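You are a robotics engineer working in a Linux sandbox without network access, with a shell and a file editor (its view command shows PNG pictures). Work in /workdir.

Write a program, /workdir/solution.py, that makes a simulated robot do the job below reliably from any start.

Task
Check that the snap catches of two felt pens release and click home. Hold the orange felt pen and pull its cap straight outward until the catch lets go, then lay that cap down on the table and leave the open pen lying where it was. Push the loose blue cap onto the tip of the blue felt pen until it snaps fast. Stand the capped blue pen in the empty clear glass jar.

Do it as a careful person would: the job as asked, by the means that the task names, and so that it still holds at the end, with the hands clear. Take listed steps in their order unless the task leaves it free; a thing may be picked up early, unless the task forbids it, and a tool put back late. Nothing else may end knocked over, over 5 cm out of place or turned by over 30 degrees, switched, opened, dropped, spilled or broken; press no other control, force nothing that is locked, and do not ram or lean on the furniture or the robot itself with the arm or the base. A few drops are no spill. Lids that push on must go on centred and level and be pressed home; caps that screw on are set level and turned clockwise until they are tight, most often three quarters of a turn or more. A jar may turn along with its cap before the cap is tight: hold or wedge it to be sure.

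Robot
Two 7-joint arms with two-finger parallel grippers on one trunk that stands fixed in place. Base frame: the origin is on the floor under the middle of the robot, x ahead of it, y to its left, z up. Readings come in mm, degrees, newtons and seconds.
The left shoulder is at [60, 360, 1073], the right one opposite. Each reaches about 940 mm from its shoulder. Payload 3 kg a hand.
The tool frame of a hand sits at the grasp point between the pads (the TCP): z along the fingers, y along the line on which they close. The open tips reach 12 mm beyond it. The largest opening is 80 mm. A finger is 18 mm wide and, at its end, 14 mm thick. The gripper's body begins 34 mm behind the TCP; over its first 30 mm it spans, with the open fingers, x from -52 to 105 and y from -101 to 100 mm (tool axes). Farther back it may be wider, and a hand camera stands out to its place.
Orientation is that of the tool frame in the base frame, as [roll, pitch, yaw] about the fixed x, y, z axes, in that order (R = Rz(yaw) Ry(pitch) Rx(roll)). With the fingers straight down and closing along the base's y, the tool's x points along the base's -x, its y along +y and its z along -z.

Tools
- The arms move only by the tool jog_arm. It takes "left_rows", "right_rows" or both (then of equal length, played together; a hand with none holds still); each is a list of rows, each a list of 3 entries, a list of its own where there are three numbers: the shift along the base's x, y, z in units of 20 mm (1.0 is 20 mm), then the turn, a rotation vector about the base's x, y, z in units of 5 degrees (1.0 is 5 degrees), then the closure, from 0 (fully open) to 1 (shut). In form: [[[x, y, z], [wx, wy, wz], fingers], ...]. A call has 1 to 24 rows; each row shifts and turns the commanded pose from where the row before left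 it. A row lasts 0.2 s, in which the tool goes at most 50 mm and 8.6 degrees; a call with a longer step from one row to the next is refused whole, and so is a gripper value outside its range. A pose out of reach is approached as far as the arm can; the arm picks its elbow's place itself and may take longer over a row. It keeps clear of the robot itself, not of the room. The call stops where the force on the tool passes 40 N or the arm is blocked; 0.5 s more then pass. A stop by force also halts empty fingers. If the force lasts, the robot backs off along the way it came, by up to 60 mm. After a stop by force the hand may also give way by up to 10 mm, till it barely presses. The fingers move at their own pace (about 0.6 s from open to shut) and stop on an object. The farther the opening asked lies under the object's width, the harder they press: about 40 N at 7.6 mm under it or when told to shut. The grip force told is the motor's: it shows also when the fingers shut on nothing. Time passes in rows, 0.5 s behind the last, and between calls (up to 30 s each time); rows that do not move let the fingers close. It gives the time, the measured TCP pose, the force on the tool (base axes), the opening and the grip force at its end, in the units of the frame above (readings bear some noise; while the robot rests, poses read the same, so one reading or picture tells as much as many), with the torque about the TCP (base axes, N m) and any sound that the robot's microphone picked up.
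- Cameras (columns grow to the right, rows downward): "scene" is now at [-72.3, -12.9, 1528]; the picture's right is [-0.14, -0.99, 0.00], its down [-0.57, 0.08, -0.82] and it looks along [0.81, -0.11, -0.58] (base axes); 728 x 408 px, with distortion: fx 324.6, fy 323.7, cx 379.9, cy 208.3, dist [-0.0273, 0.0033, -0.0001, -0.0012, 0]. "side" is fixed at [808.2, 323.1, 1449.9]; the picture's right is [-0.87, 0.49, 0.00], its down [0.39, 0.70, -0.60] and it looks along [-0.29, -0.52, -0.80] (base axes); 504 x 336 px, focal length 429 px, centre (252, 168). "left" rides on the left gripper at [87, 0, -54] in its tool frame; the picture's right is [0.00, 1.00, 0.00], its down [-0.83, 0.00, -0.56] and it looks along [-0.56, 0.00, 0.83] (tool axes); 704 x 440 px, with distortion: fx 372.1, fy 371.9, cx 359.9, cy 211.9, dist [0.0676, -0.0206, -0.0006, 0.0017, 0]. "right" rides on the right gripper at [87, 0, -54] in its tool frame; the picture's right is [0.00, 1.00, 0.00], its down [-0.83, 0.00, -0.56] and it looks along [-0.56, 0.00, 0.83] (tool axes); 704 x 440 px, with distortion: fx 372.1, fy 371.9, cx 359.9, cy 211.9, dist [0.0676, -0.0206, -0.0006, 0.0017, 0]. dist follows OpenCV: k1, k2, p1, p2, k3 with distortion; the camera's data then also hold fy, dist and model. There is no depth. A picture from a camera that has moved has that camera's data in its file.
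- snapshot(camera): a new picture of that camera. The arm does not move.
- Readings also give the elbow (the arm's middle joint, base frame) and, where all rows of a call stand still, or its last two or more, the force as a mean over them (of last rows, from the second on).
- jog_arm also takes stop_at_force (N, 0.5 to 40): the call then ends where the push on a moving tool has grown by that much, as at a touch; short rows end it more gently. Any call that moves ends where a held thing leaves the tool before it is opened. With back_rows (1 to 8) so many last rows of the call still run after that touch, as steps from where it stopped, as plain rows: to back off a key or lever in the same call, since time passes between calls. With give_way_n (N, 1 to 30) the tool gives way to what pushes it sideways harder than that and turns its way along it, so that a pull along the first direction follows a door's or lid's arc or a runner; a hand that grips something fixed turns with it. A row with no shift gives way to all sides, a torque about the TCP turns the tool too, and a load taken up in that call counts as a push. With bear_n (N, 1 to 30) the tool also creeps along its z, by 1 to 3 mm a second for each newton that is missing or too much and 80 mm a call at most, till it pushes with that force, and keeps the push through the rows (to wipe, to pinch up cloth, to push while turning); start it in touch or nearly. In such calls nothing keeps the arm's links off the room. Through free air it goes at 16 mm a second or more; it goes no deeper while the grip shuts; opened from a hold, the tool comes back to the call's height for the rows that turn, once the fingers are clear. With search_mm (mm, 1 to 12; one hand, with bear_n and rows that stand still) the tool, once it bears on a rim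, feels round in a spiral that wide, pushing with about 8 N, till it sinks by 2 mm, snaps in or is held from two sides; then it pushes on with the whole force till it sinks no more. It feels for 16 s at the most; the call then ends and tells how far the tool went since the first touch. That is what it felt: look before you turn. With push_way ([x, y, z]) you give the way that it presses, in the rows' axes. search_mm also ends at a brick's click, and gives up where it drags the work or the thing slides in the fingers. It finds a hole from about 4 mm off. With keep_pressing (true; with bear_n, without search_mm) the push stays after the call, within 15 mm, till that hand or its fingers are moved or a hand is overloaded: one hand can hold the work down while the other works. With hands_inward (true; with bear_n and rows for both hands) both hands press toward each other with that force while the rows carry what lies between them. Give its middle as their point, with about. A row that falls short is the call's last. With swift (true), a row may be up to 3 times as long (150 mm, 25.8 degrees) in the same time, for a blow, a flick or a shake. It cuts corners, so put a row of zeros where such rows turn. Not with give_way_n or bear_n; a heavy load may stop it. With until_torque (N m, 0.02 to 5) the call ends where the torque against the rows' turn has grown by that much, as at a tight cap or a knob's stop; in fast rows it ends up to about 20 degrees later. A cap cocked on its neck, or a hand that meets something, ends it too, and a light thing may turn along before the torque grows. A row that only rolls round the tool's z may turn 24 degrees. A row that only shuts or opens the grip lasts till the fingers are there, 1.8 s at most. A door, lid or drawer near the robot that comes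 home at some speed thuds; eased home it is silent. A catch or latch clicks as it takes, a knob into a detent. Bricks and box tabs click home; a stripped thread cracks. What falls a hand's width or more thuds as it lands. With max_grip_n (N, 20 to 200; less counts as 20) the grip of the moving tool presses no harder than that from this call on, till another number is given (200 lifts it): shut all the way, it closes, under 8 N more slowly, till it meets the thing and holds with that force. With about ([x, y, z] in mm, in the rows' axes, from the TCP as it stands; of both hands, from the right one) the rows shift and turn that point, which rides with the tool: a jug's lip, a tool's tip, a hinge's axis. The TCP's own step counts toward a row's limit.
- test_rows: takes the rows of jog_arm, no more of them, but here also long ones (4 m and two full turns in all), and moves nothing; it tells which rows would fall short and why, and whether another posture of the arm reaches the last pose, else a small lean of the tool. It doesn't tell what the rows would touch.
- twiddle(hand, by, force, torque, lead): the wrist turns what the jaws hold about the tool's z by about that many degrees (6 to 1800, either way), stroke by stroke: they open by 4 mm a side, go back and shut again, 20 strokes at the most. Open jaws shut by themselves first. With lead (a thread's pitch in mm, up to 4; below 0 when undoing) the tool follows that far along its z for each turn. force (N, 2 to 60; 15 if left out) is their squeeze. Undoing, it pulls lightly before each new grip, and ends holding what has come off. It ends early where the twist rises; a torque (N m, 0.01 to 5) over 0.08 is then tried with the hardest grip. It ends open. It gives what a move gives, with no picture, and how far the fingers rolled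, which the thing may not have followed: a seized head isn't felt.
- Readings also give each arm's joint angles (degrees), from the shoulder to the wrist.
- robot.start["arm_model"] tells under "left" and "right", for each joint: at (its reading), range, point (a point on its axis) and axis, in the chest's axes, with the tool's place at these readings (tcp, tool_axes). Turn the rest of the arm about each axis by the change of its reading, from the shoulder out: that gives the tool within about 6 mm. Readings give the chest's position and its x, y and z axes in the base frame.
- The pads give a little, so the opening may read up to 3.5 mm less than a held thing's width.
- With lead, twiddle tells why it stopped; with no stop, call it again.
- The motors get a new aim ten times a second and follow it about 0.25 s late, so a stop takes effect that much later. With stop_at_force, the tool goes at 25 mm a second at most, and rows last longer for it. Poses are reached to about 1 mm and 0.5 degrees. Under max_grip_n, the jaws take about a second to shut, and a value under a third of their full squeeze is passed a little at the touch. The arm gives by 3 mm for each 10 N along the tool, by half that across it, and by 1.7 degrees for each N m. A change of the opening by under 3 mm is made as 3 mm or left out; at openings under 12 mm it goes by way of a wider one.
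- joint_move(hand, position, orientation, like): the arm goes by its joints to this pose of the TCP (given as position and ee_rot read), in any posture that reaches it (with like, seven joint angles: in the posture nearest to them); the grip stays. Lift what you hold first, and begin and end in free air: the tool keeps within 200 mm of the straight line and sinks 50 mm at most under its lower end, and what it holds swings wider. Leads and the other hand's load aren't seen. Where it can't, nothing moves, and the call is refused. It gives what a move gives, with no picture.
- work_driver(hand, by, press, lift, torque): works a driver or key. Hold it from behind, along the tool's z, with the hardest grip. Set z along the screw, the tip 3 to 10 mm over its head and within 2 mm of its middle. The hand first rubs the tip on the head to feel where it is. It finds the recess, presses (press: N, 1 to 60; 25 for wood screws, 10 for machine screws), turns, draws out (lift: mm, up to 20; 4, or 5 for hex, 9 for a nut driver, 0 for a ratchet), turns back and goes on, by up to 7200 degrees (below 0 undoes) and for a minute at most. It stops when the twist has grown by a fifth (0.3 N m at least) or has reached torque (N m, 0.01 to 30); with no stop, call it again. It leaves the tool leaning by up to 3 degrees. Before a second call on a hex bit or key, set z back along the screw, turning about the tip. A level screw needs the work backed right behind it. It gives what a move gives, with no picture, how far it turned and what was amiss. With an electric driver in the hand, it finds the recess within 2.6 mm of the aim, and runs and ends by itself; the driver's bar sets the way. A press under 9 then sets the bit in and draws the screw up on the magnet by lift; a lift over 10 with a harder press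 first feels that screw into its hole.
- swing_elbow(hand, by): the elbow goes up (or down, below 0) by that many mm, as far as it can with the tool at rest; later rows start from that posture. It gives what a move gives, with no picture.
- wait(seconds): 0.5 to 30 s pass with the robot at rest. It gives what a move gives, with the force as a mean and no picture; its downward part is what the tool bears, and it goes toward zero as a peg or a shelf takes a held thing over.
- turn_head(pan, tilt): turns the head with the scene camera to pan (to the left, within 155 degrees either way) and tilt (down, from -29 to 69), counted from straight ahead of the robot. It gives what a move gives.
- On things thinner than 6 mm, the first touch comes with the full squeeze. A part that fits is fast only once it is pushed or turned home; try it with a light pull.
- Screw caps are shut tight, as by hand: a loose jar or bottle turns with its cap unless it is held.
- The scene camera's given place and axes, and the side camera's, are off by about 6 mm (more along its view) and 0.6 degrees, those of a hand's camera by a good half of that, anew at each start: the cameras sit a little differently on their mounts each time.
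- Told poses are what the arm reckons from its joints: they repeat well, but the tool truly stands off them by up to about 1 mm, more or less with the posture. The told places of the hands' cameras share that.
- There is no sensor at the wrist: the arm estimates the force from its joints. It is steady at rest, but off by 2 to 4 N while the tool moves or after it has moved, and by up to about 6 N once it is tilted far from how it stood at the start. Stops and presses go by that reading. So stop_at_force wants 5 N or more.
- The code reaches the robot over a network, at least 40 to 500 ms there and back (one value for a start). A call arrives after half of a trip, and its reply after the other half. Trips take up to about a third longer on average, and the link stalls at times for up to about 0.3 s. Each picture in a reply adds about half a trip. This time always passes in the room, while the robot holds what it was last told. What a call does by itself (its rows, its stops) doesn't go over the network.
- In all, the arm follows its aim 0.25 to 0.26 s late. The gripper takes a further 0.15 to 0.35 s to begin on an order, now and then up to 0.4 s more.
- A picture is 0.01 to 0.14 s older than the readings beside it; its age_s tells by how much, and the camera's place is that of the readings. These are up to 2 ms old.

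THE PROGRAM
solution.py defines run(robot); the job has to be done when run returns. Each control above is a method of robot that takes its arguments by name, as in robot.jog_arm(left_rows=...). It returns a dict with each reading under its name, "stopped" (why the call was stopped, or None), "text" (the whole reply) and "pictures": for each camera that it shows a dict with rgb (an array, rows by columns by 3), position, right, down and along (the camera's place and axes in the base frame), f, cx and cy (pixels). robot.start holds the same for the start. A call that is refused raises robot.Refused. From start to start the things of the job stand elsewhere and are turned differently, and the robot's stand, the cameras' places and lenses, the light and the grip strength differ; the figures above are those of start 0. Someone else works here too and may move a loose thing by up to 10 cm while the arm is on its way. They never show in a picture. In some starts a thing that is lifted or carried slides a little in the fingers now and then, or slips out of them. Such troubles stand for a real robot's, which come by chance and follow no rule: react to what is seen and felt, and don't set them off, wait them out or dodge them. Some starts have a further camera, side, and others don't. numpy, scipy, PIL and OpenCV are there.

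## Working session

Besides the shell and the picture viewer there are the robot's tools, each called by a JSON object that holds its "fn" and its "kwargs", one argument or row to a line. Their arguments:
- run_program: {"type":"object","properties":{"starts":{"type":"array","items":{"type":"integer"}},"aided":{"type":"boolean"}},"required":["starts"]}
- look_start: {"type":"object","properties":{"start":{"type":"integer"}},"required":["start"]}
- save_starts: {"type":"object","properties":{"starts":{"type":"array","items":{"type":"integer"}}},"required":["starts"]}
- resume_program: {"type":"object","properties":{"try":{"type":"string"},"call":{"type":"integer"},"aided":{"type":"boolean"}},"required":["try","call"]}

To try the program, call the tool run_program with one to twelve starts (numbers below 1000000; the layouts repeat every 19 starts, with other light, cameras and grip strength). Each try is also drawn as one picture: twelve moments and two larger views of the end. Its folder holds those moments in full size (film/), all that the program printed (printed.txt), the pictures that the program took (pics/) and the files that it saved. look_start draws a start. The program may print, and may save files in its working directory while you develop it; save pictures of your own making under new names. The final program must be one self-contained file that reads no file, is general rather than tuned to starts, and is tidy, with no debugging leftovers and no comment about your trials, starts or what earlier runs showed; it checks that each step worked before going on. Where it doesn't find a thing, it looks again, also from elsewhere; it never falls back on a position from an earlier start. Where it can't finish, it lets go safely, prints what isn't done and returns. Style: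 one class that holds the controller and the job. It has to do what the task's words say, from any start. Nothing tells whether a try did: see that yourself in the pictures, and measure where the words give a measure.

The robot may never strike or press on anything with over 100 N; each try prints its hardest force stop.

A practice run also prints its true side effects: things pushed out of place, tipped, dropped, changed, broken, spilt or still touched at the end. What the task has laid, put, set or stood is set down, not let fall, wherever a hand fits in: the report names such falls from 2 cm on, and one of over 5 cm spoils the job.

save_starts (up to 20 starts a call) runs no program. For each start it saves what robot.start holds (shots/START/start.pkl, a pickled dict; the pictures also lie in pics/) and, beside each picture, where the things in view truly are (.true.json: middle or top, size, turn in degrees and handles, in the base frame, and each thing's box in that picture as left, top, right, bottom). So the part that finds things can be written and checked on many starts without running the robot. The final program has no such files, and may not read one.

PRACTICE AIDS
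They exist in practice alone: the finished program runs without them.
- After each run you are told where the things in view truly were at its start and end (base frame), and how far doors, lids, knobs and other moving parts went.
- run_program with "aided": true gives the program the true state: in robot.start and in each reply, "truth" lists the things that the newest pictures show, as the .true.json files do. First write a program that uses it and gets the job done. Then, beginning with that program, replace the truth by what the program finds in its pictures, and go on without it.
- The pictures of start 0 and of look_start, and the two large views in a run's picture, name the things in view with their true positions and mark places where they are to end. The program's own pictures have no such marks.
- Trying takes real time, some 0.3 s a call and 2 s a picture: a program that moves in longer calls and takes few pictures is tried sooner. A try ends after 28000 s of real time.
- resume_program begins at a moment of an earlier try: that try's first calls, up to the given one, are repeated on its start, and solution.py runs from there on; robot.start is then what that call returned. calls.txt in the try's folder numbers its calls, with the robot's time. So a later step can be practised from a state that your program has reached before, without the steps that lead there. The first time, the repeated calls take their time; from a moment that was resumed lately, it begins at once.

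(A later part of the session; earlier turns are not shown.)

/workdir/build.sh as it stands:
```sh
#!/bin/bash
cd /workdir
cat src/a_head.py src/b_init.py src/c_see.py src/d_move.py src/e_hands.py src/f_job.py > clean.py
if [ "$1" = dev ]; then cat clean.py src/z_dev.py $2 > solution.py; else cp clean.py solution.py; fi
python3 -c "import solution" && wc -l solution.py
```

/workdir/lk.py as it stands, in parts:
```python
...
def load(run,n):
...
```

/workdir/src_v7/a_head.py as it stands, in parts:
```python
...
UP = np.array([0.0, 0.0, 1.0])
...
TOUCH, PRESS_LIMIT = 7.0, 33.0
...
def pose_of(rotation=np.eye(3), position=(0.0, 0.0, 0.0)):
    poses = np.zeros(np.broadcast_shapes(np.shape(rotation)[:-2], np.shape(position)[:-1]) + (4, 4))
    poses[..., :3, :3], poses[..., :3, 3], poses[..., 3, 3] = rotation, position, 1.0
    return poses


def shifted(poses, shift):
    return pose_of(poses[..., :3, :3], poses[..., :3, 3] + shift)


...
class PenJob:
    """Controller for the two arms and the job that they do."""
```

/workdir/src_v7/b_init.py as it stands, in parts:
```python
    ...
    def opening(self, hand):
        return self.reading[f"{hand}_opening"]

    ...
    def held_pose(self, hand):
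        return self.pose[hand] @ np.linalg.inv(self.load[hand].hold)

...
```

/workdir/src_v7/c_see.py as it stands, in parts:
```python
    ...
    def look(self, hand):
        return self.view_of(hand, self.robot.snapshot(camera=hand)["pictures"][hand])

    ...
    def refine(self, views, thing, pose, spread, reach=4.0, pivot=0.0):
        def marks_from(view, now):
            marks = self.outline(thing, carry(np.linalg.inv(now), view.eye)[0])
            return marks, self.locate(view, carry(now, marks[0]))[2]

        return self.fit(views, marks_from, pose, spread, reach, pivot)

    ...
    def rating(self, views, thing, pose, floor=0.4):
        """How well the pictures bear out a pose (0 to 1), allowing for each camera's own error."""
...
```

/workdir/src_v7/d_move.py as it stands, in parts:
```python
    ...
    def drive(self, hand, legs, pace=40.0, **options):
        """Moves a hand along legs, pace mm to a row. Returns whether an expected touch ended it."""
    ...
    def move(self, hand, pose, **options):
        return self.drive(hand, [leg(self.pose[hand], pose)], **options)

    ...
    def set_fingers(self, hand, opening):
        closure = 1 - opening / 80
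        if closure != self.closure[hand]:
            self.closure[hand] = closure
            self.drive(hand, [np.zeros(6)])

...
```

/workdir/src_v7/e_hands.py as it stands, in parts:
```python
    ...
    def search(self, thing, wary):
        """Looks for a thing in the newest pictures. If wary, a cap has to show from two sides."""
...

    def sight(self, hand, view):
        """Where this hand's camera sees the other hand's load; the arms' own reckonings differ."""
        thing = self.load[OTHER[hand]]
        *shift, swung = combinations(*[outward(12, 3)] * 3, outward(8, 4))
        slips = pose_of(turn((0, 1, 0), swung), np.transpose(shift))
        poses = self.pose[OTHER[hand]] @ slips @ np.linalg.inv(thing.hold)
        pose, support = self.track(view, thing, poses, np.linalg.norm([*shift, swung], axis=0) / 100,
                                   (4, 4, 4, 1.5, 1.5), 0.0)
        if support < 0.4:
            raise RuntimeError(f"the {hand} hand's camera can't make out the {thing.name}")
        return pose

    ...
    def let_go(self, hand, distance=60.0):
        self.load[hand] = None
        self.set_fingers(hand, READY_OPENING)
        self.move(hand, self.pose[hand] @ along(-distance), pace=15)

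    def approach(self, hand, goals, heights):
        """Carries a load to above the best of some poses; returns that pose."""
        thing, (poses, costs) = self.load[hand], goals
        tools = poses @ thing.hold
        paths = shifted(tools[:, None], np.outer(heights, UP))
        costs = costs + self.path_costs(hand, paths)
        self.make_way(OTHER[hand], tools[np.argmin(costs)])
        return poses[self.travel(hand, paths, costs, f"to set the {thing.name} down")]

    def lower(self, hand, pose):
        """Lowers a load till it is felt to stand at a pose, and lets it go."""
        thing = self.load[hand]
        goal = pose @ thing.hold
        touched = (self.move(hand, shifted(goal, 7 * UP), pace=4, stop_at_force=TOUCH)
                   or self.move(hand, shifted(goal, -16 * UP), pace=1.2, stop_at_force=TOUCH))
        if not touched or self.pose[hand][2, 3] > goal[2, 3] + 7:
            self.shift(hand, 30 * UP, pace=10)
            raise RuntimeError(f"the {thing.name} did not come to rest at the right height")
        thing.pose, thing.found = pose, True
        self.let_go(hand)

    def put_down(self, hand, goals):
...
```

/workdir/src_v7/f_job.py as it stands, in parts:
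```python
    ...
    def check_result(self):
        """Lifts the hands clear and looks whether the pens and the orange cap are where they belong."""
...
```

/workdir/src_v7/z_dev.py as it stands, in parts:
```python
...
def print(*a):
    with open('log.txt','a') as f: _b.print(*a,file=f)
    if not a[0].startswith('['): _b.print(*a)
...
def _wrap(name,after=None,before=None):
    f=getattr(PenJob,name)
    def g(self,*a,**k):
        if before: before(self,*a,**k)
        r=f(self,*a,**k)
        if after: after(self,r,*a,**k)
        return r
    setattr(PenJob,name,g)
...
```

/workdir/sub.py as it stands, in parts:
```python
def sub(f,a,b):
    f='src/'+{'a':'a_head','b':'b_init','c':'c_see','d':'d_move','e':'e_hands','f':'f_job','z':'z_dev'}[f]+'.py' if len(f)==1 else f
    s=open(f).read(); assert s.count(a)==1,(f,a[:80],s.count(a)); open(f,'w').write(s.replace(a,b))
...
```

```bash
cd /workdir && cat sub.py lk.py && python3 - <<'E'
from sub import *
sub('e','''    def approach(self, hand, goals, heights):''','''    def release(self, hand):
        """Lets go of a load that has come to rest. If it clings to a pad, rocks it off in its place."""
        thing, rest = self.load[hand], self.pose[hand]
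        rock = np.concatenate([np.zeros(3), 10 * rest[:3, 0]])
        for tries_left in (3, 2, 1, 0):
            self.let_go(hand)
            if not self.clings(hand, thing):
                return
            if tries_left:
                self.move(hand, shifted(rest, -3 * UP), pace=4, stop_at_force=TOUCH + 3)
                self.drive(hand, [rock, -2 * rock, rock])
        self.set_fingers(hand, 0.0)
        self.load[hand] = thing
        raise RuntimeError(f"the {thing.name} clings to the {hand} hand")

    def approach(self, hand, goals, heights):''')
sub('e','''        thing.pose, thing.found = pose, True
        self.let_go(hand)
''','''        thing.pose, thing.found = pose, True
        self.release(hand)
''')
sub('e','''    def sight(self, hand, view):''','''    def clings(self, hand, thing):
        """Whether a thing that was let go still hangs on one of the hand's pads."""
        view, reach = self.look(hand), np.array([0, self.opening(hand) / 2 - 7.5, 0])
        poses = self.pose[hand] @ pose_of(position=[reach, -reach]) @ np.linalg.inv(thing.hold)
        fits = [self.refine([view], thing, pose, (3, 3, 3, 4, 4), pivot=thing.hold[2, 3])[0]
                for pose in poses]
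        return max(self.rating([view], thing, pose) for pose in fits) > 0.4

    def sight(self, hand, view):''')
E
./build.sh dev
cat > cl.py <<'E'
from lk import *
import re,sys,solution as S
def score(j,v,hand,thing):
    reach=np.array([0,j.opening(hand)/2-7.5,0])
    poses=j.pose[hand]@S.pose_of(position=[reach,-reach])@np.linalg.inv(thing.hold)
    fits=[j.refine([v],thing,p,(3,3,3,4,4),pivot=thing.hold[2,3])[0] for p in poses]
    return [round(j.rating([v],thing,p),2) for p in fits]
for n in (200,209,215,221,227,241,253,285,291):
    j,v,d=load('runs/023_start10',n); print(n,score(j,v,d['hand'],j.things['blue pen']))
out=[]
for r in sorted(glob.glob('runs/01[89]*')+glob.glob('runs/02[0-3]*')):
    L=open(r+'/log.txt').read().split('\n')
    for i,l in enumerate(L):
        if 'let go' in l and any('>> lower' in x for x in L[max(0,i-3):i]):
            for x in L[i+1:i+2]:
                m=re.search(r'#(\d+).*there \w+ (\w+ \w+)',x)
                if m:
                    try: j,v,d=load(r,int(m[1]))
                    except Exception as e: continue
                    out.append((max(score(j,v,d['hand'],j.things[m[2]])),r,m[1],m[2]))
out.sort(reverse=True); print(len(out)); print(*out[:8],sep='\n')
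E
python3 cl.py
```

```text
def sub(f,a,b):
    f='src/'+{'a':'a_head','b':'b_init','c':'c_see','d':'d_move','e':'e_hands','f':'f_job','z':'z_dev'}[f]+'.py' if len(f)==1 else f
    s=open(f).read(); assert s.count(a)==1,(f,a[:80],s.count(a)); open(f,'w').write(s.replace(a,b))
def between(f,a,b,new):
    """replace from the start of a up to (not including) b"""
    f='src/'+{'a':'a_head','b':'b_init','c':'c_see','d':'d_move','e':'e_hands','f':'f_job','z':'z_dev'}[f]+'.py'
    s=open(f).read(); assert s.count(a)==1,(a,s.count(a)); i=s.index(a); k=s.index(b,i+1) if b else len(s)
    open(f,'w').write(s[:i]+new+s[k:])
import pickle,glob,sys,os,numpy as np
from types import SimpleNamespace as NS
from PIL import Image
exec(open('clean.py').read())
np.set_printoptions(suppress=True,linewidth=200)
def load(run,n):
    f=f'{run}/look{n:03d}.pkl'; d=pickle.load(open(f,'rb'))
    j=PenJob.__new__(PenJob); j.__dict__.update(d['state']); j.reading=d['reading']; j.views=[]
    st=pickle.load(open('shots/0/start.pkl','rb'))
    j.shoulder={h:np.array([60,360*SIDE[h],1073.]) for h in HANDS}
    pics=sorted(glob.glob(f'{run}/pics/*_{d["hand"]}.png')); looks=[g for g in sorted(glob.glob(f'{run}/look*.pkl')) if pickle.load(open(g,'rb'))['hand']==d['hand']]
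    pic=dict(d['pic']); pic['rgb']=np.array(Image.open(pics[1+looks.index(f)]).convert('RGB'))
    v=j.view_of(d['hand'],pic); v.rgb=pic['rgb']
    return j,v,d
def draw(j,v,thing,pose,im=None,col=(0,255,0),k=1):
    if im is None: im=cv2.resize(v.rgb,None,fx=k,fy=k,interpolation=cv2.INTER_CUBIC)
    m=j.outline(thing,carry(np.linalg.inv(pose),v.eye)[0]); P=carry(pose,m[0]); px=j.project(v,P); seen=j.locate(v,P)[2]
    for p,s in zip(px,seen): cv2.circle(im,tuple(np.rint((p+.5)*k-.5).astype(int).tolist()),1 if k==1 else 2,col if s else (255,0,255),-1)
    return im
1656 solution.py
200 [np.float64(0.0), np.float64(0.95)]
209 [np.float64(0.0), np.float64(0.82)]
215 [np.float64(0.0), np.float64(0.97)]
221 [np.float64(0.0), np.float64(0.95)]
227 [np.float64(0.0), np.float64(0.93)]
241 [np.float64(0.0), np.float64(0.85)]
253 [np.float64(0.0), np.float64(0.96)]
285 [np.float64(0.0), np.float64(0.96)]
291 [np.float64(0.0), np.float64(0.0)]
171
(np.float64(0.05), 'runs/020_start13', '67', 'orange pen')
(np.float64(0.04), 'runs/022_start110', '69', 'orange cap')
(np.float64(0.04), 'runs/022_start110', '57', 'orange pen')
(np.float64(0.04), 'runs/022_start103', '51', 'orange pen')
(np.float64(0.04), 'runs/019_start52', '98', 'blue pen')
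(np.float64(0.04), 'runs/019_start42', '64', 'orange pen')
(np.float64(0.03), 'runs/023_start15', '104', 'blue pen')
(np.float64(0.03), 'runs/022_start108', '63', 'orange pen')
```

```bash
cd /workdir && cat >> src/z_dev.py <<'E'
_wrap('clings',lambda self,r,h,t:r and print('Clings:',t.name))
E
cat > src/y_res.py <<'E'

def run(robot):
    st=_pickle.load(open('/workdir/shots/10/start.pkl','rb'))
    for k in ('arm_model','chest axes','chest position'):
        if k not in robot.start: robot.start[k]=st[k]
    j=PenJob(robot); d=_pickle.load(open('/workdir/runs/023_start10/look192.pkl','rb'))
    pose=j.pose; j.__dict__.update(d['state']); j.pose=pose
    j.closure={'left':1.0,'right':1-38/80}
    pen=j.things['blue pen']; pen.pose=j.held_pose('left'); pen.found=True
    j.release('left'); pen.placed=True
    j.check_result(); print('ok')
E
ls shots/10/start.pkl; ./build.sh dev src/y_res.py
```

```text
shots/10/start.pkl
1668 solution.py
```

{"fn": "resume_program", "kwargs": {
  "try": "023_start10",
  "call": 195
}}

```text
start 10: the program ran to its end; ended at 302 s after 17 calls; force stops 0; side effects: none; picture: runs/027_start10/film.png
truly, at the start (base frame, mm): felt pen middle [666.0, 197.0, 727.0], turned -90.0 degrees; felt pen middle [666.0, -100.0, 727.0], turned -90.0 degrees; water jar top [681.0, 110.0, 724.0], turned -144.0 degrees; felt pen lid middle [615.0, 194.0, 728.0], turned -90.0 degrees; water jar middle [681.0, 110.0, 762.0], turned -144.0 degrees; felt pen lid middle [650.0, -30.0, 739.0], turned -90.0 degrees; spin art machine on-off key middle [863.0, -321.0, 755.0], slid to -0.0 (shut 0.0, open 4.0); blank plywood gift tag middle [880.0, 218.0, 721.0], turned -90.0 degrees; scratch art board middle [892.0,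 390.0, 721.0], turned -90.0 degrees
truly, at the end (base frame, mm): felt pen middle [675.0, 197.0, 727.0], turned -87.0 degrees; felt pen middle [692.0, 109.0, 781.0], turned -12.0 degrees; water jar top [681.0, 110.0, 724.0], turned -144.0 degrees; felt pen lid middle [717.0, 115.0, 826.0], turned -134.0 degrees; water jar middle [681.0, 110.0, 762.0], turned -144.0 degrees; felt pen lid middle [673.0, 254.0, 728.0], turned 120.0 degrees; blank plywood gift tag middle [880.0, 218.0, 721.0], turned -90.0 degrees; wooden disc middle [896.0, -102.0, 722.0], turned -90.0 degrees; craft stick frame middle [920.0, 50.0, 722.0], turned -90.0 degrees
truly, parts that move: spin art machine on-off key slides from 0 (shut) to 4 (open) mm: -0 at the start, -0 to -0 on the way, -0 at the end; spin art machine turntable turns from 0 (shut) to 360 (open) degrees: 0 at the start, 0 to 0 on the way, 0 at the end; glue gun trigger slides from 0 (shut) to 8 (open) mm: -0 at the start, -0 to -0 on the way, -0 at the end; glue gun on-off key slides from 0 (shut) to 4 (open) mm: -0 at the start, -0 to -0 on the way, -0 at the end
Clings: blue pen
Clings: blue pen
ok
```

```bash
cd /workdir && ./build.sh dev && awk 'length>104' clean.py | head
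```

```text
1657 solution.py
```

{"fn": "run_program", "kwargs": {
  "starts": [112,113,114,115,116,117,118,119,120,121,122,123]
}}

```text
start 112: the program ran to its end; ended at 191 s after 142 calls; force stops 0; side effects: none; picture: runs/028_start112/film.png
truly, at the start (base frame, mm): felt pen middle [666.0, 146.0, 727.0], turned -90.0 degrees; felt pen middle [666.0, -150.0, 727.0], turned -90.0 degrees; water jar top [792.0, -121.0, 724.0], turned 177.0 degrees; felt pen lid middle [615.0, 144.0, 728.0], turned -90.0 degrees; felt pen lid middle [650.0, -80.0, 739.0], turned -90.0 degrees; water jar middle [792.0, -121.0, 762.0], turned 177.0 degrees; blank plywood gift tag middle [880.0, 168.0, 721.0], turned -90.0 degrees; scratch art board middle [892.0, 340.0, 721.0], turned -90.0 degrees; spin art machine on-off key middle [863.0, -371.0, 755.0], slid to -0.0 (shut 0.0, open 4.0)
truly, at the end (base frame, mm): felt pen middle [665.0, 148.0, 727.0], turned -87.0 degrees; felt pen middle [791.0, -119.0, 788.0], turned -71.0 degrees; water jar top [792.0, -121.0, 724.0], turned 177.0 degrees; felt pen lid middle [791.0, -119.0, 840.0], turned -55.0 degrees; felt pen lid middle [656.0, 24.0, 728.0], turned -179.0 degrees; water jar middle [792.0, -121.0, 762.0], turned 177.0 degrees; blank plywood gift tag middle [880.0, 168.0, 721.0], turned -90.0 degrees; wooden disc middle [896.0, -152.0, 722.0], turned -90.0 degrees
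truly, parts that move: spin art machine on-off key slides from 0 (shut) to 4 (open) mm: -0 at the start, -0 to -0 on the way, -0 at the end; glue gun trigger slides from 0 (shut) to 8 (open) mm: -0 at the start, -0 to -0 on the way, -0 at the end; spin art machine turntable turns from 0 (shut) to 360 (open) degrees: 0 at the start, 0 to 0 on the way, 0 at the end; glue gun on-off key slides from 0 (shut) to 4 (open) mm: -0 at the start, -0 to -0 on the way, -0 at the end; spin art machine paint arm turns from 0 (shut) to 90 (open) degrees: 0 at the start, 0 to 0 on the way, 0 at the end; spin art machine red paint pump slides from 0 (shut) to 4 (open) mm: -0 at the start, -0 to -0 on the way, -0 at the end
The job is done.

start 113: the program ran to its end; ended at 165 s after 144 calls; force stops 0; side effects: none; picture: runs/028_start113/film.png
truly, at the start (base frame, mm): felt pen middle [666.0, 196.0, 727.0], turned -90.0 degrees; felt pen middle [666.0, -100.0, 727.0], turned -90.0 degrees; water jar top [743.0, 112.0, 724.0], turned -105.0 degrees; felt pen lid middle [615.0, 194.0, 728.0], turned -90.0 degrees; felt pen lid middle [650.0, -30.0, 739.0], turned -90.0 degrees; water jar middle [743.0, 112.0, 762.0], turned -105.0 degrees; spin art machine on-off key middle [863.0, -321.0, 755.0], slid to -0.0 (shut 0.0, open 4.0); wooden disc middle [896.0, -102.0, 722.0], turned -90.0 degrees
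truly, at the end (base frame, mm): felt pen middle [665.0, 199.0, 727.0], turned -87.0 degrees; felt pen middle [743.0, 114.0, 788.0], turned 30.0 degrees; water jar top [743.0, 112.0, 724.0], turned -105.0 degrees; felt pen lid middle [743.0, 113.0, 840.0], turned -167.0 degrees; water jar middle [743.0, 112.0, 762.0], turned -105.0 degrees; felt pen lid middle [672.0, 33.0, 728.0], turned -30.0 degrees; blank plywood gift tag middle [880.0, 218.0, 721.0], turned -90.0 degrees; wooden disc middle [896.0, -102.0, 722.0], turned -90.0 degrees; spin art machine on-off key middle [863.0, -321.0, 755.0], slid to -0.0 (shut 0.0, open 4.0)
truly, parts that move: spin art machine on-off key slides from 0 (shut) to 4 (open) mm: -0 at the start, -0 to -0 on the way, -0 at the end; spin art machine turntable turns from 0 (shut) to 360 (open) degrees: 0 at the start, 0 to 0 on the way, 0 at the end; glue gun on-off key slides from 0 (shut) to 4 (open) mm: -0 at the start, -0 to -0 on the way, -0 at the end; spin art machine paint arm turns from 0 (shut) to 90 (open) degrees: 0 at the start, 0 to 0 on the way, 0 at the end; glue gun trigger slides from 0 (shut) to 8 (open) mm: -0 at the start, -0 to -0 on the way, -0 at the end
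The job is done.

start 114: the program ran to its end; ended at 208 s after 147 calls; force stops 0; side effects: none; picture: runs/028_start114/film.png
truly, at the start (base frame, mm): felt pen middle [666.0, 96.0, 727.0], turned -90.0 degrees; felt pen middle [666.0, -200.0, 727.0], turned -90.0 degrees; water jar top [740.0, -109.0, 724.0], turned -16.0 degrees; felt pen lid middle [615.0, 94.0, 728.0], turned -90.0 degrees; felt pen lid middle [650.0, -130.0, 739.0], turned -90.0 degrees; water jar middle [740.0, -109.0, 762.0], turned -16.0 degrees; blank plywood gift tag middle [880.0, 118.0, 721.0], turned -90.0 degrees; spin art machine on-off key middle [863.0, -421.0, 755.0], slid to -0.0 (shut 0.0, open 4.0); scratch art board middle [892.0, 290.0, 721.0], turned -90.0 degrees; wooden disc middle [896.0, -202.0, 722.0], turned -90.0 degrees; ink pad middle [972.0, 118.0, 726.0], turned -90.0 degrees; craft stick frame middle [920.0, -50.0, 722.0], turned -90.0 degrees
truly, at the end (base frame, mm): felt pen middle [666.0, 97.0, 727.0], turned -87.0 degrees; felt pen middle [739.0, -107.0, 788.0], turned -110.0 degrees; water jar top [740.0, -109.0, 724.0], turned -16.0 degrees; felt pen lid middle [739.0, -106.0, 840.0], turned -111.0 degrees; felt pen lid middle [668.0, 16.0, 728.0], turned 0.0 degrees; water jar middle [740.0, -109.0, 762.0], turned -16.0 degrees; blank plywood gift tag middle [880.0, 118.0, 721.0], turned -90.0 degrees; wooden disc middle [896.0, -202.0, 722.0], turned -90.0 degrees
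truly, parts that move: spin art machine on-off key slides from 0 (shut) to 4 (open) mm: -0 at the start, -0 to -0 on the way, -0 at the end; glue gun on-off key slides from 0 (shut) to 4 (open) mm: -0 at the start, -0 to -0 on the way, -0 at the end; spin art machine turntable turns from 0 (shut) to 360 (open) degrees: 0 at the start, 0 to 0 on the way, 0 at the end; glue gun trigger slides from 0 (shut) to 8 (open) mm: -0 at the start, -0 to -0 on the way, -0 at the end; spin art machine paint arm turns from 0 (shut) to 90 (open) degrees: 0 at the start, 0 to 0 on the way, 0 at the end; spin art machine red paint pump slides from 0 (shut) to 4 (open) mm: -0 at the start, -0 to -0 on the way, -0 at the end
The job is done.

start 115: the program ran to its end; ended at 297 s after 233 calls; force stops 0; side effects: none; picture: runs/028_start115/film.png
truly, at the start (base frame, mm): felt pen middle [716.0, 146.0, 727.0], turned -90.0 degrees; felt pen middle [716.0, -150.0, 727.0], turned -90.0 degrees; water jar top [743.0, 218.0, 724.0], turned 79.0 degrees; felt pen lid middle [700.0, -80.0, 739.0], turned -90.0 degrees; felt pen lid middle [665.0, 144.0, 728.0], turned -90.0 degrees; water jar middle [743.0, 218.0, 762.0], turned 79.0 degrees
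truly, at the end (base frame, mm): felt pen middle [710.0, 147.0, 727.0], turned -87.0 degrees; felt pen middle [739.0, 216.0, 788.0], turned -58.0 degrees; water jar top [743.0, 218.0, 724.0], turned 79.0 degrees; felt pen lid middle [739.0, 216.0, 840.0], turned 57.0 degrees; water jar middle [743.0, 218.0, 762.0], turned 79.0 degrees; felt pen lid middle [720.0, 87.0, 728.0], turned 120.0 degrees; blank plywood gift tag middle [930.0, 168.0, 721.0], turned -90.0 degrees; wooden disc middle [946.0, -152.0, 722.0], turned -90.0 degrees; spin art machine on-off key middle [913.0, -371.0, 755.0], slid to -0.0 (shut 0.0, open 4.0)
truly, parts that move: spin art machine on-off key slides from 0 (shut) to 4 (open) mm: -0 at the start, -0 to -0 on the way, -0 at the end; spin art machine turntable turns from 0 (shut) to 360 (open) degrees: 0 at the start, 0 to 0 on the way, 0 at the end; glue gun on-off key slides from 0 (shut) to 4 (open) mm: -0 at the start, -0 to -0 on the way, -0 at the end; glue gun trigger slides from 0 (shut) to 8 (open) mm: -0 at the start, -0 to -0 on the way, -0 at the end
Setback: the blue cap slipped out of the left hand.
The job is done.

start 116: the program ran to its end; ended at 549 s after 371 calls; force stops 0; side effects: none; picture: runs/028_start116/film.png
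truly, at the start (base frame, mm): felt pen middle [316.0, 146.0, 727.0], turned -90.0 degrees; felt pen middle [316.0, -150.0, 727.0], turned -90.0 degrees; water jar top [468.0, 64.0, 724.0], turned -171.0 degrees; scratch art board middle [542.0, 340.0, 721.0], turned -90.0 degrees; wooden stylus middle [602.0, 340.0, 724.0], turned -90.0 degrees; glue stick lid middle [742.0, 324.0, 796.0], turned -147.0 degrees; clay slug middle [670.0, 300.0, 735.0], turned -90.0 degrees; clay slug middle [670.0, 248.0, 735.0], turned -90.0 degrees; fish picture disc middle [590.0, 440.0, 721.0], turned -90.0 degrees; blank plywood gift tag middle [530.0, 168.0, 721.0], turned -90.0 degrees; glue stick middle [742.0, 324.0, 760.0], turned -147.0 degrees; ink pad middle [622.0, 168.0, 726.0], turned -90.0 degrees; rubber stamp middle [690.0, 196.0, 752.0], turned -90.0 degrees; badge shell middle [658.0, 440.0, 722.0], turned -90.0 degrees; rechargeable cell middle [635.0, -239.0, 768.0], turned -90.0 degrees; wooden disc middle [546.0, -152.0, 722.0], turned -90.0 degrees
truly, at the end (base frame, mm): felt pen middle [315.0, 146.0, 727.0], turned -87.0 degrees; felt pen middle [334.0, -41.0, 727.0], turned 120.0 degrees; water jar top [468.0, 64.0, 724.0], turned -171.0 degrees; felt pen lid middle [338.0, 270.0, 728.0], turned 66.0 degrees; spin art machine on-off key middle [513.0, -371.0, 755.0], slid to -0.0 (shut 0.0, open 4.0); blank plywood gift tag middle [530.0, 168.0, 721.0], turned -90.0 degrees; scratch art board middle [542.0, 340.0, 721.0], turned -90.0 degrees; water jar middle [468.0, 64.0, 762.0], turned -171.0 degrees; felt pen lid middle [319.0, 46.0, 728.0], turned 120.0 degrees; spin art machine turntable middle [635.0, -365.0, 758.0], turned to 0.0 degrees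 (shut 0.0, open 360.0); spin art machine middle [617.0, -356.0, 769.0], turned -90.0 degrees; rechargeable cell middle [635.0, -239.0, 768.0], turned -90.0 degrees; ink pad middle [622.0, 168.0, 726.0], turned -90.0 degrees; wooden disc middle [546.0, -152.0, 722.0], turned -90.0 degrees; spin art machine paint arm middle [717.0, -482.0, 831.0], turned to 0.0 degrees (shut 0.0, open 90.0); rubber stamp middle [690.0, 196.0, 752.0], turned -90.0 degrees
truly, parts that move: glue gun trigger slides from 0 (shut) to 8 (open) mm: -0 at the start, -0 to -0 on the way, -0 at the end; spin art machine on-off key slides from 0 (shut) to 4 (open) mm: -0 at the start, -0 to -0 on the way, -0 at the end; spin art machine turntable turns from 0 (shut) to 360 (open) degrees: 0 at the start, 0 to 0 on the way, 0 at the end; glue gun on-off key slides from 0 (shut) to 4 (open) mm: -0 at the start, -0 to -0 on the way, -0 at the end; spin art machine paint arm turns from 0 (shut) to 90 (open) degrees: 0 at the start, 0 to 0 on the way, 0 at the end; spin art machine red paint pump slides from 0 (shut) to 4 (open) mm: -0 at the start, -0 to -0 on the way, -0 at the end; spin art machine blue paint pump slides from 0 (shut) to 4 (open) mm: -0 at the start, -0 to -0 on the way, -0 at the end
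Setback: the blue cap slid in the left hand.
Setback: the left hand found no way to a free place.
Setback: the blue pen slipped out of the right hand.
Setback: the blue cap slipped out of the left hand.
Setback: the blue cap is not where it was.
Setback: the right hand found no way to meet the other.
Setback: the blue cap slipped out of the left hand.
Not done: snapping the blue cap on; standing the blue pen in the jar.

start 117: the program ran to its end; ended at 301 s after 237 calls; force stops 0; side effects: none; picture: runs/028_start117/film.png
truly, at the start (base frame, mm): felt pen middle [716.0, 97.0, 727.0], turned -90.0 degrees; felt pen middle [716.0, -200.0, 727.0], turned -90.0 degrees; water jar top [845.0, -199.0, 724.0], turned -135.0 degrees; felt pen lid middle [665.0, 94.0, 728.0], turned -90.0 degrees; felt pen lid middle [700.0, -130.0, 739.0], turned -90.0 degrees; blank plywood gift tag middle [930.0, 118.0, 721.0], turned -90.0 degrees; scratch art board middle [942.0, 290.0, 721.0], turned -90.0 degrees; water jar middle [845.0, -199.0, 762.0], turned -135.0 degrees; craft stick frame middle [970.0, -50.0, 722.0], turned -90.0 degrees; ink pad middle [1022.0, 118.0, 726.0], turned -90.0 degrees
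truly, at the end (base frame, mm): felt pen middle [716.0, 97.0, 727.0], turned -87.0 degrees; felt pen middle [842.0, -200.0, 788.0], turned 58.0 degrees; water jar top [845.0, -199.0, 724.0], turned -135.0 degrees; felt pen lid middle [842.0, -200.0, 840.0], turned -175.0 degrees; water jar middle [845.0, -199.0, 762.0], turned -135.0 degrees; felt pen lid middle [694.0, -4.0, 728.0], turned -30.0 degrees; wooden disc middle [946.0, -202.0, 722.0], turned -90.0 degrees; blank plywood gift tag middle [930.0, 118.0, 721.0], turned -90.0 degrees; scratch art board middle [942.0, 290.0, 721.0], turned -90.0 degrees; spin art machine on-off key middle [913.0, -421.0, 755.0], slid to -0.0 (shut 0.0, open 4.0); rechargeable cell middle [1035.0, -289.0, 768.0], turned -90.0 degrees; craft stick frame middle [970.0, -50.0, 722.0], turned -90.0 degrees; wooden stylus middle [1002.0, 290.0, 724.0], turned -90.0 degrees; ink pad middle [1022.0, 118.0, 726.0], turned -90.0 degrees; glue gun trigger middle [1075.0, -75.0, 812.0], slid to -0.0 (shut 0.0, open 8.0); wooden disc middle [1046.0, -202.0, 722.0], turned -90.0 degrees
truly, parts that move: spin art machine on-off key slides from 0 (shut) to 4 (open) mm: -0 at the start, -0 to -0 on the way, -0 at the end; glue gun on-off key slides from 0 (shut) to 4 (open) mm: -0 at the start, -0 to -0 on the way, -0 at the end; spin art machine turntable turns from 0 (shut) to 360 (open) degrees: 0 at the start, 0 to 0 on the way, 0 at the end; glue gun trigger slides from 0 (shut) to 8 (open) mm: -0 at the start, -0 to -0 on the way, -0 at the end
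Setback: the blue cap slipped out of the right hand.
The job is done.

start 118: the program ran to its end; ended at 236 s after 170 calls; force stops 0; side effects: none; picture: runs/028_start118/film.png
truly, at the start (base frame, mm): felt pen middle [716.0, 96.0, 727.0], turned -90.0 degrees; felt pen middle [716.0, -200.0, 727.0], turned -90.0 degrees; water jar top [832.0, -90.0, 724.0], turned 62.0 degrees; felt pen lid middle [665.0, 94.0, 728.0], turned -90.0 degrees; felt pen lid middle [700.0, -130.0, 739.0], turned -90.0 degrees; water jar middle [832.0, -90.0, 762.0], turned 62.0 degrees
truly, at the end (base frame, mm): felt pen middle [715.0, 97.0, 727.0], turned -87.0 degrees; felt pen middle [827.0, -91.0, 788.0], turned 55.0 degrees; water jar top [832.0, -90.0, 724.0], turned 62.0 degrees; felt pen lid middle [828.0, -91.0, 840.0], turned -83.0 degrees; felt pen lid middle [697.0, -5.0, 728.0], turned -31.0 degrees; water jar middle [832.0, -90.0, 762.0], turned 62.0 degrees; blank plywood gift tag middle [930.0, 118.0, 721.0], turned -90.0 degrees; wooden disc middle [946.0, -202.0, 722.0], turned -90.0 degrees
truly, parts that move: spin art machine on-off key slides from 0 (shut) to 4 (open) mm: -0 at the start, -0 to -0 on the way, -0 at the end; glue gun on-off key slides from 0 (shut) to 4 (open) mm: -0 at the start, -0 to -0 on the way, -0 at the end; spin art machine turntable turns from 0 (shut) to 360 (open) degrees: 0 at the start, 0 to 0 on the way, 0 at the end; glue gun trigger slides from 0 (shut) to 8 (open) mm: -0 at the start, -0 to -0 on the way, -0 at the end
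The job is done.

start 119: the program ran to its end; ended at 408 s after 352 calls; force stops 0; side effects: none; picture: runs/028_start119/film.png
truly, at the start (base frame, mm): felt pen middle [716.0, 147.0, 727.0], turned -90.0 degrees; felt pen middle [716.0, -150.0, 727.0], turned -90.0 degrees; water jar top [822.0, 60.0, 724.0], turned -42.0 degrees; felt pen lid middle [665.0, 144.0, 728.0], turned -90.0 degrees; water jar middle [822.0, 60.0, 762.0], turned -42.0 degrees; felt pen lid middle [700.0, -80.0, 739.0], turned -90.0 degrees; blank plywood gift tag middle [930.0, 168.0, 721.0], turned -90.0 degrees; scratch art board middle [942.0, 340.0, 721.0], turned -90.0 degrees
truly, at the end (base frame, mm): felt pen middle [718.0, 146.0, 727.0], turned 93.0 degrees; felt pen middle [820.0, 57.0, 788.0], turned -79.0 degrees; water jar top [822.0, 60.0, 724.0], turned -42.0 degrees; felt pen lid middle [820.0, 57.0, 840.0], turned -81.0 degrees; felt pen lid middle [682.0, -11.0, 728.0], turned 4.0 degrees; water jar middle [822.0, 60.0, 762.0], turned -42.0 degrees; blank plywood gift tag middle [930.0, 168.0, 721.0], turned -90.0 degrees; wooden disc middle [946.0, -152.0, 722.0], turned -90.0 degrees
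truly, parts that move: spin art machine on-off key slides from 0 (shut) to 4 (open) mm: -0 at the start, -0 to -0 on the way, -0 at the end; glue gun on-off key slides from 0 (shut) to 4 (open) mm: -0 at the start, -0 to -0 on the way, -0 at the end; spin art machine turntable turns from 0 (shut) to 360 (open) degrees: 0 at the start, 0 to 0 on the way, 0 at the end; glue gun trigger slides from 0 (shut) to 8 (open) mm: -0 at the start, -0 to -0 on the way, -0 at the end; spin art machine paint arm turns from 0 (shut) to 90 (open) degrees: 0 at the start, 0 to 0 on the way, 0 at the end
Setback: the blue cap slipped out of the left hand.
Setback: the blue cap slipped out of the left hand.
Setback: the blue pen slipped out of the left hand.
Setback: not everything is where it belongs.
The job is done.

start 120: the program ran to its end; ended at 194 s after 144 calls; force stops 0; side effects: none; picture: runs/028_start120/film.png
truly, at the start (base frame, mm): felt pen middle [716.0, 146.0, 727.0], turned -90.0 degrees; felt pen middle [716.0, -150.0, 727.0], turned -90.0 degrees; water jar top [814.0, 17.0, 724.0], turned -39.0 degrees; felt pen lid middle [665.0, 144.0, 728.0], turned -90.0 degrees; felt pen lid middle [700.0, -80.0, 739.0], turned -90.0 degrees
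truly, at the end (base frame, mm): felt pen middle [715.0, 147.0, 727.0], turned -87.0 degrees; felt pen middle [810.0, 18.0, 788.0], turned -60.0 degrees; water jar top [814.0, 17.0, 724.0], turned -39.0 degrees; felt pen lid middle [809.0, 18.0, 840.0], turned -72.0 degrees; felt pen lid middle [696.0, -15.0, 728.0], turned -30.0 degrees; water jar middle [814.0, 17.0, 762.0], turned -39.0 degrees; blank plywood gift tag middle [930.0, 168.0, 721.0], turned -90.0 degrees; wooden disc middle [946.0, -152.0, 722.0], turned -90.0 degrees
truly, parts that move: spin art machine on-off key slides from 0 (shut) to 4 (open) mm: -0 at the start, -0 to -0 on the way, -0 at the end; glue gun on-off key slides from 0 (shut) to 4 (open) mm: -0 at the start, -0 to -0 on the way, -0 at the end; spin art machine turntable turns from 0 (shut) to 360 (open) degrees: 0 at the start, 0 to 0 on the way, 0 at the end; glue gun trigger slides from 0 (shut) to 8 (open) mm: -0 at the start, -0 to -0 on the way, -0 at the end
The job is done.

start 121: the program ran to its end; ended at 203 s after 143 calls; force stops 0; side effects: none; picture: runs/028_start121/film.png
truly, at the start (base frame, mm): felt pen middle [716.0, 146.0, 727.0], turned -90.0 degrees; felt pen middle [716.0, -150.0, 727.0], turned -90.0 degrees; water jar top [772.0, -63.0, 724.0], turned 65.0 degrees; felt pen lid middle [665.0, 144.0, 728.0], turned -90.0 degrees; felt pen lid middle [700.0, -80.0, 739.0], turned -90.0 degrees; water jar middle [772.0, -63.0, 762.0], turned 65.0 degrees; blank plywood gift tag middle [930.0, 168.0, 721.0], turned -90.0 degrees; scratch art board middle [942.0, 340.0, 721.0], turned -90.0 degrees; craft stick frame middle [970.0, 0.0, 722.0], turned -90.0 degrees
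truly, at the end (base frame, mm): felt pen middle [715.0, 146.0, 727.0], turned -87.0 degrees; felt pen middle [771.0, -61.0, 788.0], turned -120.0 degrees; water jar top [772.0, -63.0, 724.0], turned 65.0 degrees; felt pen lid middle [771.0, -61.0, 840.0], turned -109.0 degrees; felt pen lid middle [667.0, 25.0, 728.0], turned 0.0 degrees; water jar middle [772.0, -63.0, 762.0], turned 65.0 degrees; blank plywood gift tag middle [930.0, 168.0, 721.0], turned -90.0 degrees; wooden disc middle [946.0, -152.0, 722.0], turned -90.0 degrees
truly, parts that move: spin art machine turntable turns from 0 (shut) to 360 (open) degrees: 0 at the start, 0 to 0 on the way, 0 at the end; glue gun on-off key slides from 0 (shut) to 4 (open) mm: -0 at the start, -0 to -0 on the way, -0 at the end; spin art machine on-off key slides from 0 (shut) to 4 (open) mm: -0 at the start, -0 to -0 on the way, -0 at the end; spin art machine paint arm turns from 0 (shut) to 90 (open) degrees: 0 at the start, 0 to 0 on the way, 0 at the end; glue gun trigger slides from 0 (shut) to 8 (open) mm: -0 at the start, -0 to -0 on the way, -0 at the end; spin art machine red paint pump slides from 0 (shut) to 4 (open) mm: -0 at the start, -0 to -0 on the way, -0 at the end
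The job is done.

start 122: the program ran to its end; ended at 377 s after 297 calls; force stops 0; side effects: none; picture: runs/028_start122/film.png
truly, at the start (base frame, mm): felt pen middle [666.0, 146.0, 727.0], turned -90.0 degrees; felt pen middle [666.0, -150.0, 727.0], turned -90.0 degrees; water jar top [698.0, 12.0, 724.0], turned -19.0 degrees; felt pen lid middle [615.0, 144.0, 728.0], turned -90.0 degrees; felt pen lid middle [650.0, -80.0, 739.0], turned -90.0 degrees; water jar middle [698.0, 12.0, 762.0], turned -19.0 degrees; blank plywood gift tag middle [880.0, 168.0, 721.0], turned -90.0 degrees; scratch art board middle [892.0, 340.0, 721.0], turned -90.0 degrees; spin art machine on-off key middle [863.0, -371.0, 755.0], slid to -0.0 (shut 0.0, open 4.0)
truly, at the end (base frame, mm): felt pen middle [662.0, 158.0, 727.0], turned -86.0 degrees; felt pen middle [700.0, 12.0, 788.0], turned 111.0 degrees; water jar top [698.0, 12.0, 724.0], turned -19.0 degrees; felt pen lid middle [700.0, 12.0, 840.0], turned -117.0 degrees; felt pen lid middle [629.0, 86.0, 728.0], turned -90.0 degrees; water jar middle [698.0, 12.0, 762.0], turned -19.0 degrees; blank plywood gift tag middle [880.0, 168.0, 721.0], turned -90.0 degrees; wooden disc middle [896.0, -152.0, 722.0], turned -90.0 degrees; spin art machine on-off key middle [863.0, -371.0, 755.0], slid to -0.0 (shut 0.0, open 4.0); craft stick frame middle [920.0, 0.0, 722.0], turned -90.0 degrees
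truly, parts that move: spin art machine on-off key slides from 0 (shut) to 4 (open) mm: -0 at the start, -0 to -0 on the way, -0 at the end; spin art machine turntable turns from 0 (shut) to 360 (open) degrees: 0 at the start, 0 to 0 on the way, 0 at the end; glue gun on-off key slides from 0 (shut) to 4 (open) mm: -0 at the start, -0 to -0 on the way, -0 at the end; glue gun trigger slides from 0 (shut) to 8 (open) mm: -0 at the start, -0 to -0 on the way, -0 at the end
Setback: the blue cap slipped out of the left hand.
Setback: the blue cap slipped out of the left hand.
Setback: the blue cap slipped out of the left hand.
The job is done.

start 123: the program ran to its end; ended at 173 s after 142 calls; force stops 0; side effects: none; picture: runs/028_start123/film.png
truly, at the start (base frame, mm): felt pen middle [666.0, 146.0, 727.0], turned -90.0 degrees; felt pen middle [666.0, -150.0, 727.0], turned -90.0 degrees; water jar top [788.0, 45.0, 724.0], turned 91.0 degrees; felt pen lid middle [615.0, 144.0, 728.0], turned -90.0 degrees; felt pen lid middle [650.0, -80.0, 739.0], turned -90.0 degrees; water jar middle [788.0, 45.0, 762.0], turned 91.0 degrees; spin art machine on-off key middle [863.0, -371.0, 755.0], slid to -0.0 (shut 0.0, open 4.0); scratch art board middle [892.0, 340.0, 721.0], turned -90.0 degrees; blank plywood gift tag middle [880.0, 168.0, 721.0], turned -90.0 degrees
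truly, at the end (base frame, mm): felt pen middle [664.0, 149.0, 727.0], turned -87.0 degrees; felt pen middle [785.0, 47.0, 788.0], turned -80.0 degrees; water jar top [788.0, 45.0, 724.0], turned 91.0 degrees; felt pen lid middle [785.0, 46.0, 840.0], turned -40.0 degrees; felt pen lid middle [663.0, 27.0, 728.0], turned -31.0 degrees; water jar middle [788.0, 45.0, 762.0], turned 91.0 degrees; blank plywood gift tag middle [880.0, 168.0, 721.0], turned -90.0 degrees; wooden disc middle [896.0, -152.0, 722.0], turned -90.0 degrees
truly, parts that move: spin art machine on-off key slides from 0 (shut) to 4 (open) mm: -0 at the start, -0 to -0 on the way, -0 at the end; glue gun on-off key slides from 0 (shut) to 4 (open) mm: -0 at the start, -0 to -0 on the way, -0 at the end; spin art machine turntable turns from 0 (shut) to 360 (open) degrees: 0 at the start, 0 to 0 on the way, 0 at the end; glue gun trigger slides from 0 (shut) to 8 (open) mm: -0 at the start, -0 to -0 on the way, -0 at the end
The job is done.
```

```bash
cd /workdir && for s in 115 116 117 119 122; do echo "== $s"; grep -B4 'Setback' runs/028_start$s/log.txt | grep -v '^--' | sed -E 's/cpu +[0-9]+//; s/ d [0-9]+ bend.*//; s/ +/ /g' | cut -c1-170; done
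```

```text
== 115
[ 136.8 #107 ] seized left 16.0 31.1 off [ 0.1 0.4 0.2 -0.3 -0.1 0.1]
[ 138.3 #109 ] inspect left blue cap sup 1.00 change [-0.2 -0.1 -0.3 -0. -0.7 0. ] at [700.4 -79.9 784.5] ax [-0.01 0.01 1. ]
[ 138.3 #109 ] >> pick right blue pen
[ 138.3 #111 ] stopped stopped in row 3 (left hand): the held thing left the tool; the commanded pose is now the measured one heard None
Setback: the blue cap slipped out of the left hand.
== 116
[ 189.5 #99 ] inspect left blue cap sup 0.86 change [ 9. -0.1 6.9 0. 0.6 -0. ] at [299.4 -73.3 775.1] ax [ 0.01 -0.01 1. ]
[ 189.5 #99 ] >> lower left
[ 193.8 #101 ] stopped stopped in row 4 (left hand): the force on the tool changed by as much as was asked; the commanded pose now lies on the row's line, as far along as
[ 195.7 #101 ] let go left [304.5 -80.6 765.5] [-0.1, 0.5, -0.9] [299.6 -80.5 726. ]
Setback: the blue cap slid in the left hand.
[ 203.1 #163 ] test ['left_rows'] left hand would fall short: row 1, 2, 3 (row 1: joint 5, 6 at its end (1 is at the shoulder); short by 51.0 mm and 0.0 degrees; another 
[ 203.1 #164 ] test ['left_rows'] left hand would fall short: row 1 (row 1: joint 5, 6 at its end (1 is at the shoulder); short by 237.0 mm and 17.0 degrees; another post
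[ 203.1 #165 ] test ['left_rows'] left hand would fall short: row 1, 2 (row 1: joint 5, 6 at its end (1 is at the shoulder); short by 179.0 mm and 1.0 degrees; another po
[ 203.1 #166 ] test ['left_rows'] left hand would fall short: row 1, 2, 3 (row 1: joint 5, 6 at its end (1 is at the shoulder); short by 51.0 mm and 0.0 degrees; another 
Setback: the left hand found no way to a free place.
[ 319.3 #224 ] inspect right blue pen sup 0.87 change [-1.1 -0.1 1.6 0. -1. -0.1] at [ 318.3 -148.9 771. ] ax [-1. -0.01 -0.02]
[ 319.3 #224 ] >> meet right
[ 323.2 #226 ] travel left to a free place cost 3.3 (min 3.3) [376. 188. 790.] z [ 0. -0. -1.] x [-1. 0. -0.]
[ 323.2 #228 ] stopped stopped in row 7 (right hand): the held thing left the tool; the commanded pose is now the measured one heard None
Setback: the blue pen slipped out of the right hand.
[ 329.2 #230 ] >> unload left
[ 329.2 #230 ] >> put_down left
[ 332.9 #232 ] travel right to a free place cost 5.3 (min 5.3) [ 436. -308. 899.] z [-0.01 0. -1. ] x [-1. 0. 0.01]
[ 334.8 #235 ] stopped stopped in row 4 (left hand): the held thing left the tool; the commanded pose is now the measured one heard None
Setback: the blue cap slipped out of the left hand.
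[ 394.2 #277 ] travel left to the blue cap cost 39.7 (min 39.7) [375. 188. 831.] z [ 0.34 0.02 -0.94] x [-0.94 -0.04 -0.34]
[ 394.2 #278 ] there True blue cap at [413.9 189.9 728.2] ax [ 1. 0.06 -0. ] table 720.5
[ 397.1 #280 ] travel left to the blue cap cost 39.6 (min 39.6) [394. 189. 779.] z [ 0.34 0.02 -0.94] x [-0.94 -0.06 -0.34]
[ 397.1 #281 ] there False blue cap at [413.9 189.9 728.2] ax [ 1. 0.06 -0. ] table 720.5
Setback: the blue cap is not where it was.
[ 429.8 #303 ] inspect left blue cap sup 0.88 change [-2.9 -0.1 2. -0. 11.5 -0. ] at [418. 190.4 769.1] ax [ 0.98 0.05 -0.2 ]
[ 429.8 #304 ] inspect left blue cap sup 0.92 change [ 0.2 -0. -0.2 -0. 0.2 -0. ] at [417.6 190.3 769.1] ax [ 0.98 0.05 -0.2 ]
[ 429.8 #304 ] mouth True
[ 429.8 #304 ] >> meet right
Setback: the right hand found no way to meet the other.
[ 534.6 #363 ] inspect left blue cap sup 0.83 change [-2. -0. 1.8 0. 1.2 -0.1] at [286.6 -14.5 773.1] ax [-0.47 -0.88 -0.02]
[ 534.6 #364 ] inspect left blue cap sup 0.83 change [-0. 0. 0. 0. 0.1 -0. ] at [286.5 -14.5 773.1] ax [-0.47 -0.88 -0.02]
[ 534.6 #364 ] mouth True
[ 534.6 #364 ] >> pick right blue pen
Setback: the blue cap slipped out of the left hand.
== 117
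[ 153.0 #122 ] seized right 16.1 30.2 off [ 0.2 0.3 0.1 -0.1 0.2 -0. ]
[ 154.5 #124 ] inspect right blue cap sup 0.95 change [ 0.6 0. -3.4 0. -0.2 -0. ] at [ 701.1 -128.4 787.7] ax [0. 0. 1.]
[ 154.5 #124 ] >> meet left
[ 154.5 #126 ] stopped stopped in row 5 (right hand): the held thing left the tool; the commanded pose is now the measured one heard None
Setback: the blue cap slipped out of the right hand.
== 119
[ 106.0 #98 ] >> meet right
[ 108.2 #100 ] travel left to a free place cost 0.0 (min 0.0) [719. 235. 791.] z [ 0. 0. -1.] x [-1. -0. -0.]
[ 111.2 #102 ] travel right to meet the other cost 3.0 (min 3.0) [721. -54. 806.] z [-0.04 0.82 -0.57] x [-0.41 0.5 0.76]
[ 111.2 #104 ] stopped stopped in row 20 (left hand): the held thing left the tool; the commanded pose is now the measured one heard thud
Setback: the blue cap slipped out of the left hand.
[ 138.4 #124 ] seized left 16.0 29.5 off [-0.9 0.4 -0.9 -0.1 0. -0. ]
[ 139.7 #126 ] inspect left blue cap sup 1.00 change [-0.8 -0.1 -2.5 0.1 0.7 -0. ] at [732.3 -1.2 784.7] ax [0.01 0. 1. ]
[ 139.7 #126 ] >> meet right
[ 139.7 #128 ] stopped stopped in row 9 (left hand): the held thing left the tool; the commanded pose is now the measured one heard None
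Setback: the blue cap slipped out of the left hand.
[ 266.4 #224 ] let go right [724.1 -37.1 804.3] [5.2, -1.1, -2.2] [716.4 -9.4 796.3]
[ 268.9 #227 ] inspect left blue pen sup 0.95 change [ 0.6 -0.1 -1.7 0.2 -0.3 -0.1] at [712.8 -20.3 819.3] ax [-0.38 0.46 0.8 ]
[ 272.6 #229 ] travel right to a free place cost 0.0 (min 0.0) [ 719. -230. 900.] z [-0. -0. -1.] x [-1. -0. 0.]
[ 272.6 #231 ] stopped stopped in row 5 (left hand): the held thing left the tool; the commanded pose is now the measured one heard thud
Setback: the blue pen slipped out of the left hand.
[ 373.4 #309 ] travel left to a free place cost 0.0 (min 0.0) [602. 122. 994.] z [ 0. 0. -1.] x [-1. -0.01 -0. ]
[ 373.4 #310 ] detect orange pen 1.0 at [707.5 268.5 725.7] ax [-1. -0.05 0. ]
[ 373.4 #310 ] detect orange cap 1.0 at [681. -12. 727.2] ax [-0.08 1. 0. ]
[ 373.4 #310 ] in jar True at [818.8 56.8 789.6] ax [-0.01 -0.01 1. ]
Setback: not everything is where it belongs.
== 122
[ 98.9 #78 ] travel left to the blue cap cost 3.5 (min 3.5) [651. -81. 794.] z [ 0. 0. -1.] x [-0.26 0.97 0. ]
[ 98.9 #79 ] there True blue cap at [649.9 -81.2 739.1] ax [-0. 0. 1.] table 718.2
[ 105.7 #83 ] seized left 16.2 30.7 off [ 0.7 0.2 0. 0.2 -0. 0.1]
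[ 105.7 #84 ] stopped stopped in row 4 (left hand): the held thing left the tool; the commanded pose is now the measured one heard None
Setback: the blue cap slipped out of the left hand.
[ 126.7 #100 ] travel left to the blue cap cost 3.6 (min 3.6) [650. -81. 794.] z [ 0.01 0. -1. ] x [-0.27 0.96 0. ]
[ 126.7 #101 ] there True blue cap at [650.2 -81.2 739.1] ax [-0. 0. 1.] table 718.2
[ 132.6 #105 ] seized left 15.8 31.1 off [-0.2 -0.7 0.3 -0.1 0.2 -0. ]
[ 132.6 #106 ] stopped stopped in row 4 (left hand): the held thing left the tool; the commanded pose is now the measured one heard None
Setback: the blue cap slipped out of the left hand.
[ 207.5 #169 ] inspect left blue cap sup 0.94 change [-1. -0.1 0.8 0. 0.4 -0. ] at [663.1 140.8 776.5] ax [ 0.94 -0. 0.33]
[ 207.5 #169 ] mouth True
[ 207.5 #169 ] >> meet right
[ 207.5 #171 ] stopped stopped in row 3 (left hand): the held thing left the tool; the commanded pose is now the measured one heard None
Setback: the blue cap slipped out of the left hand.
```

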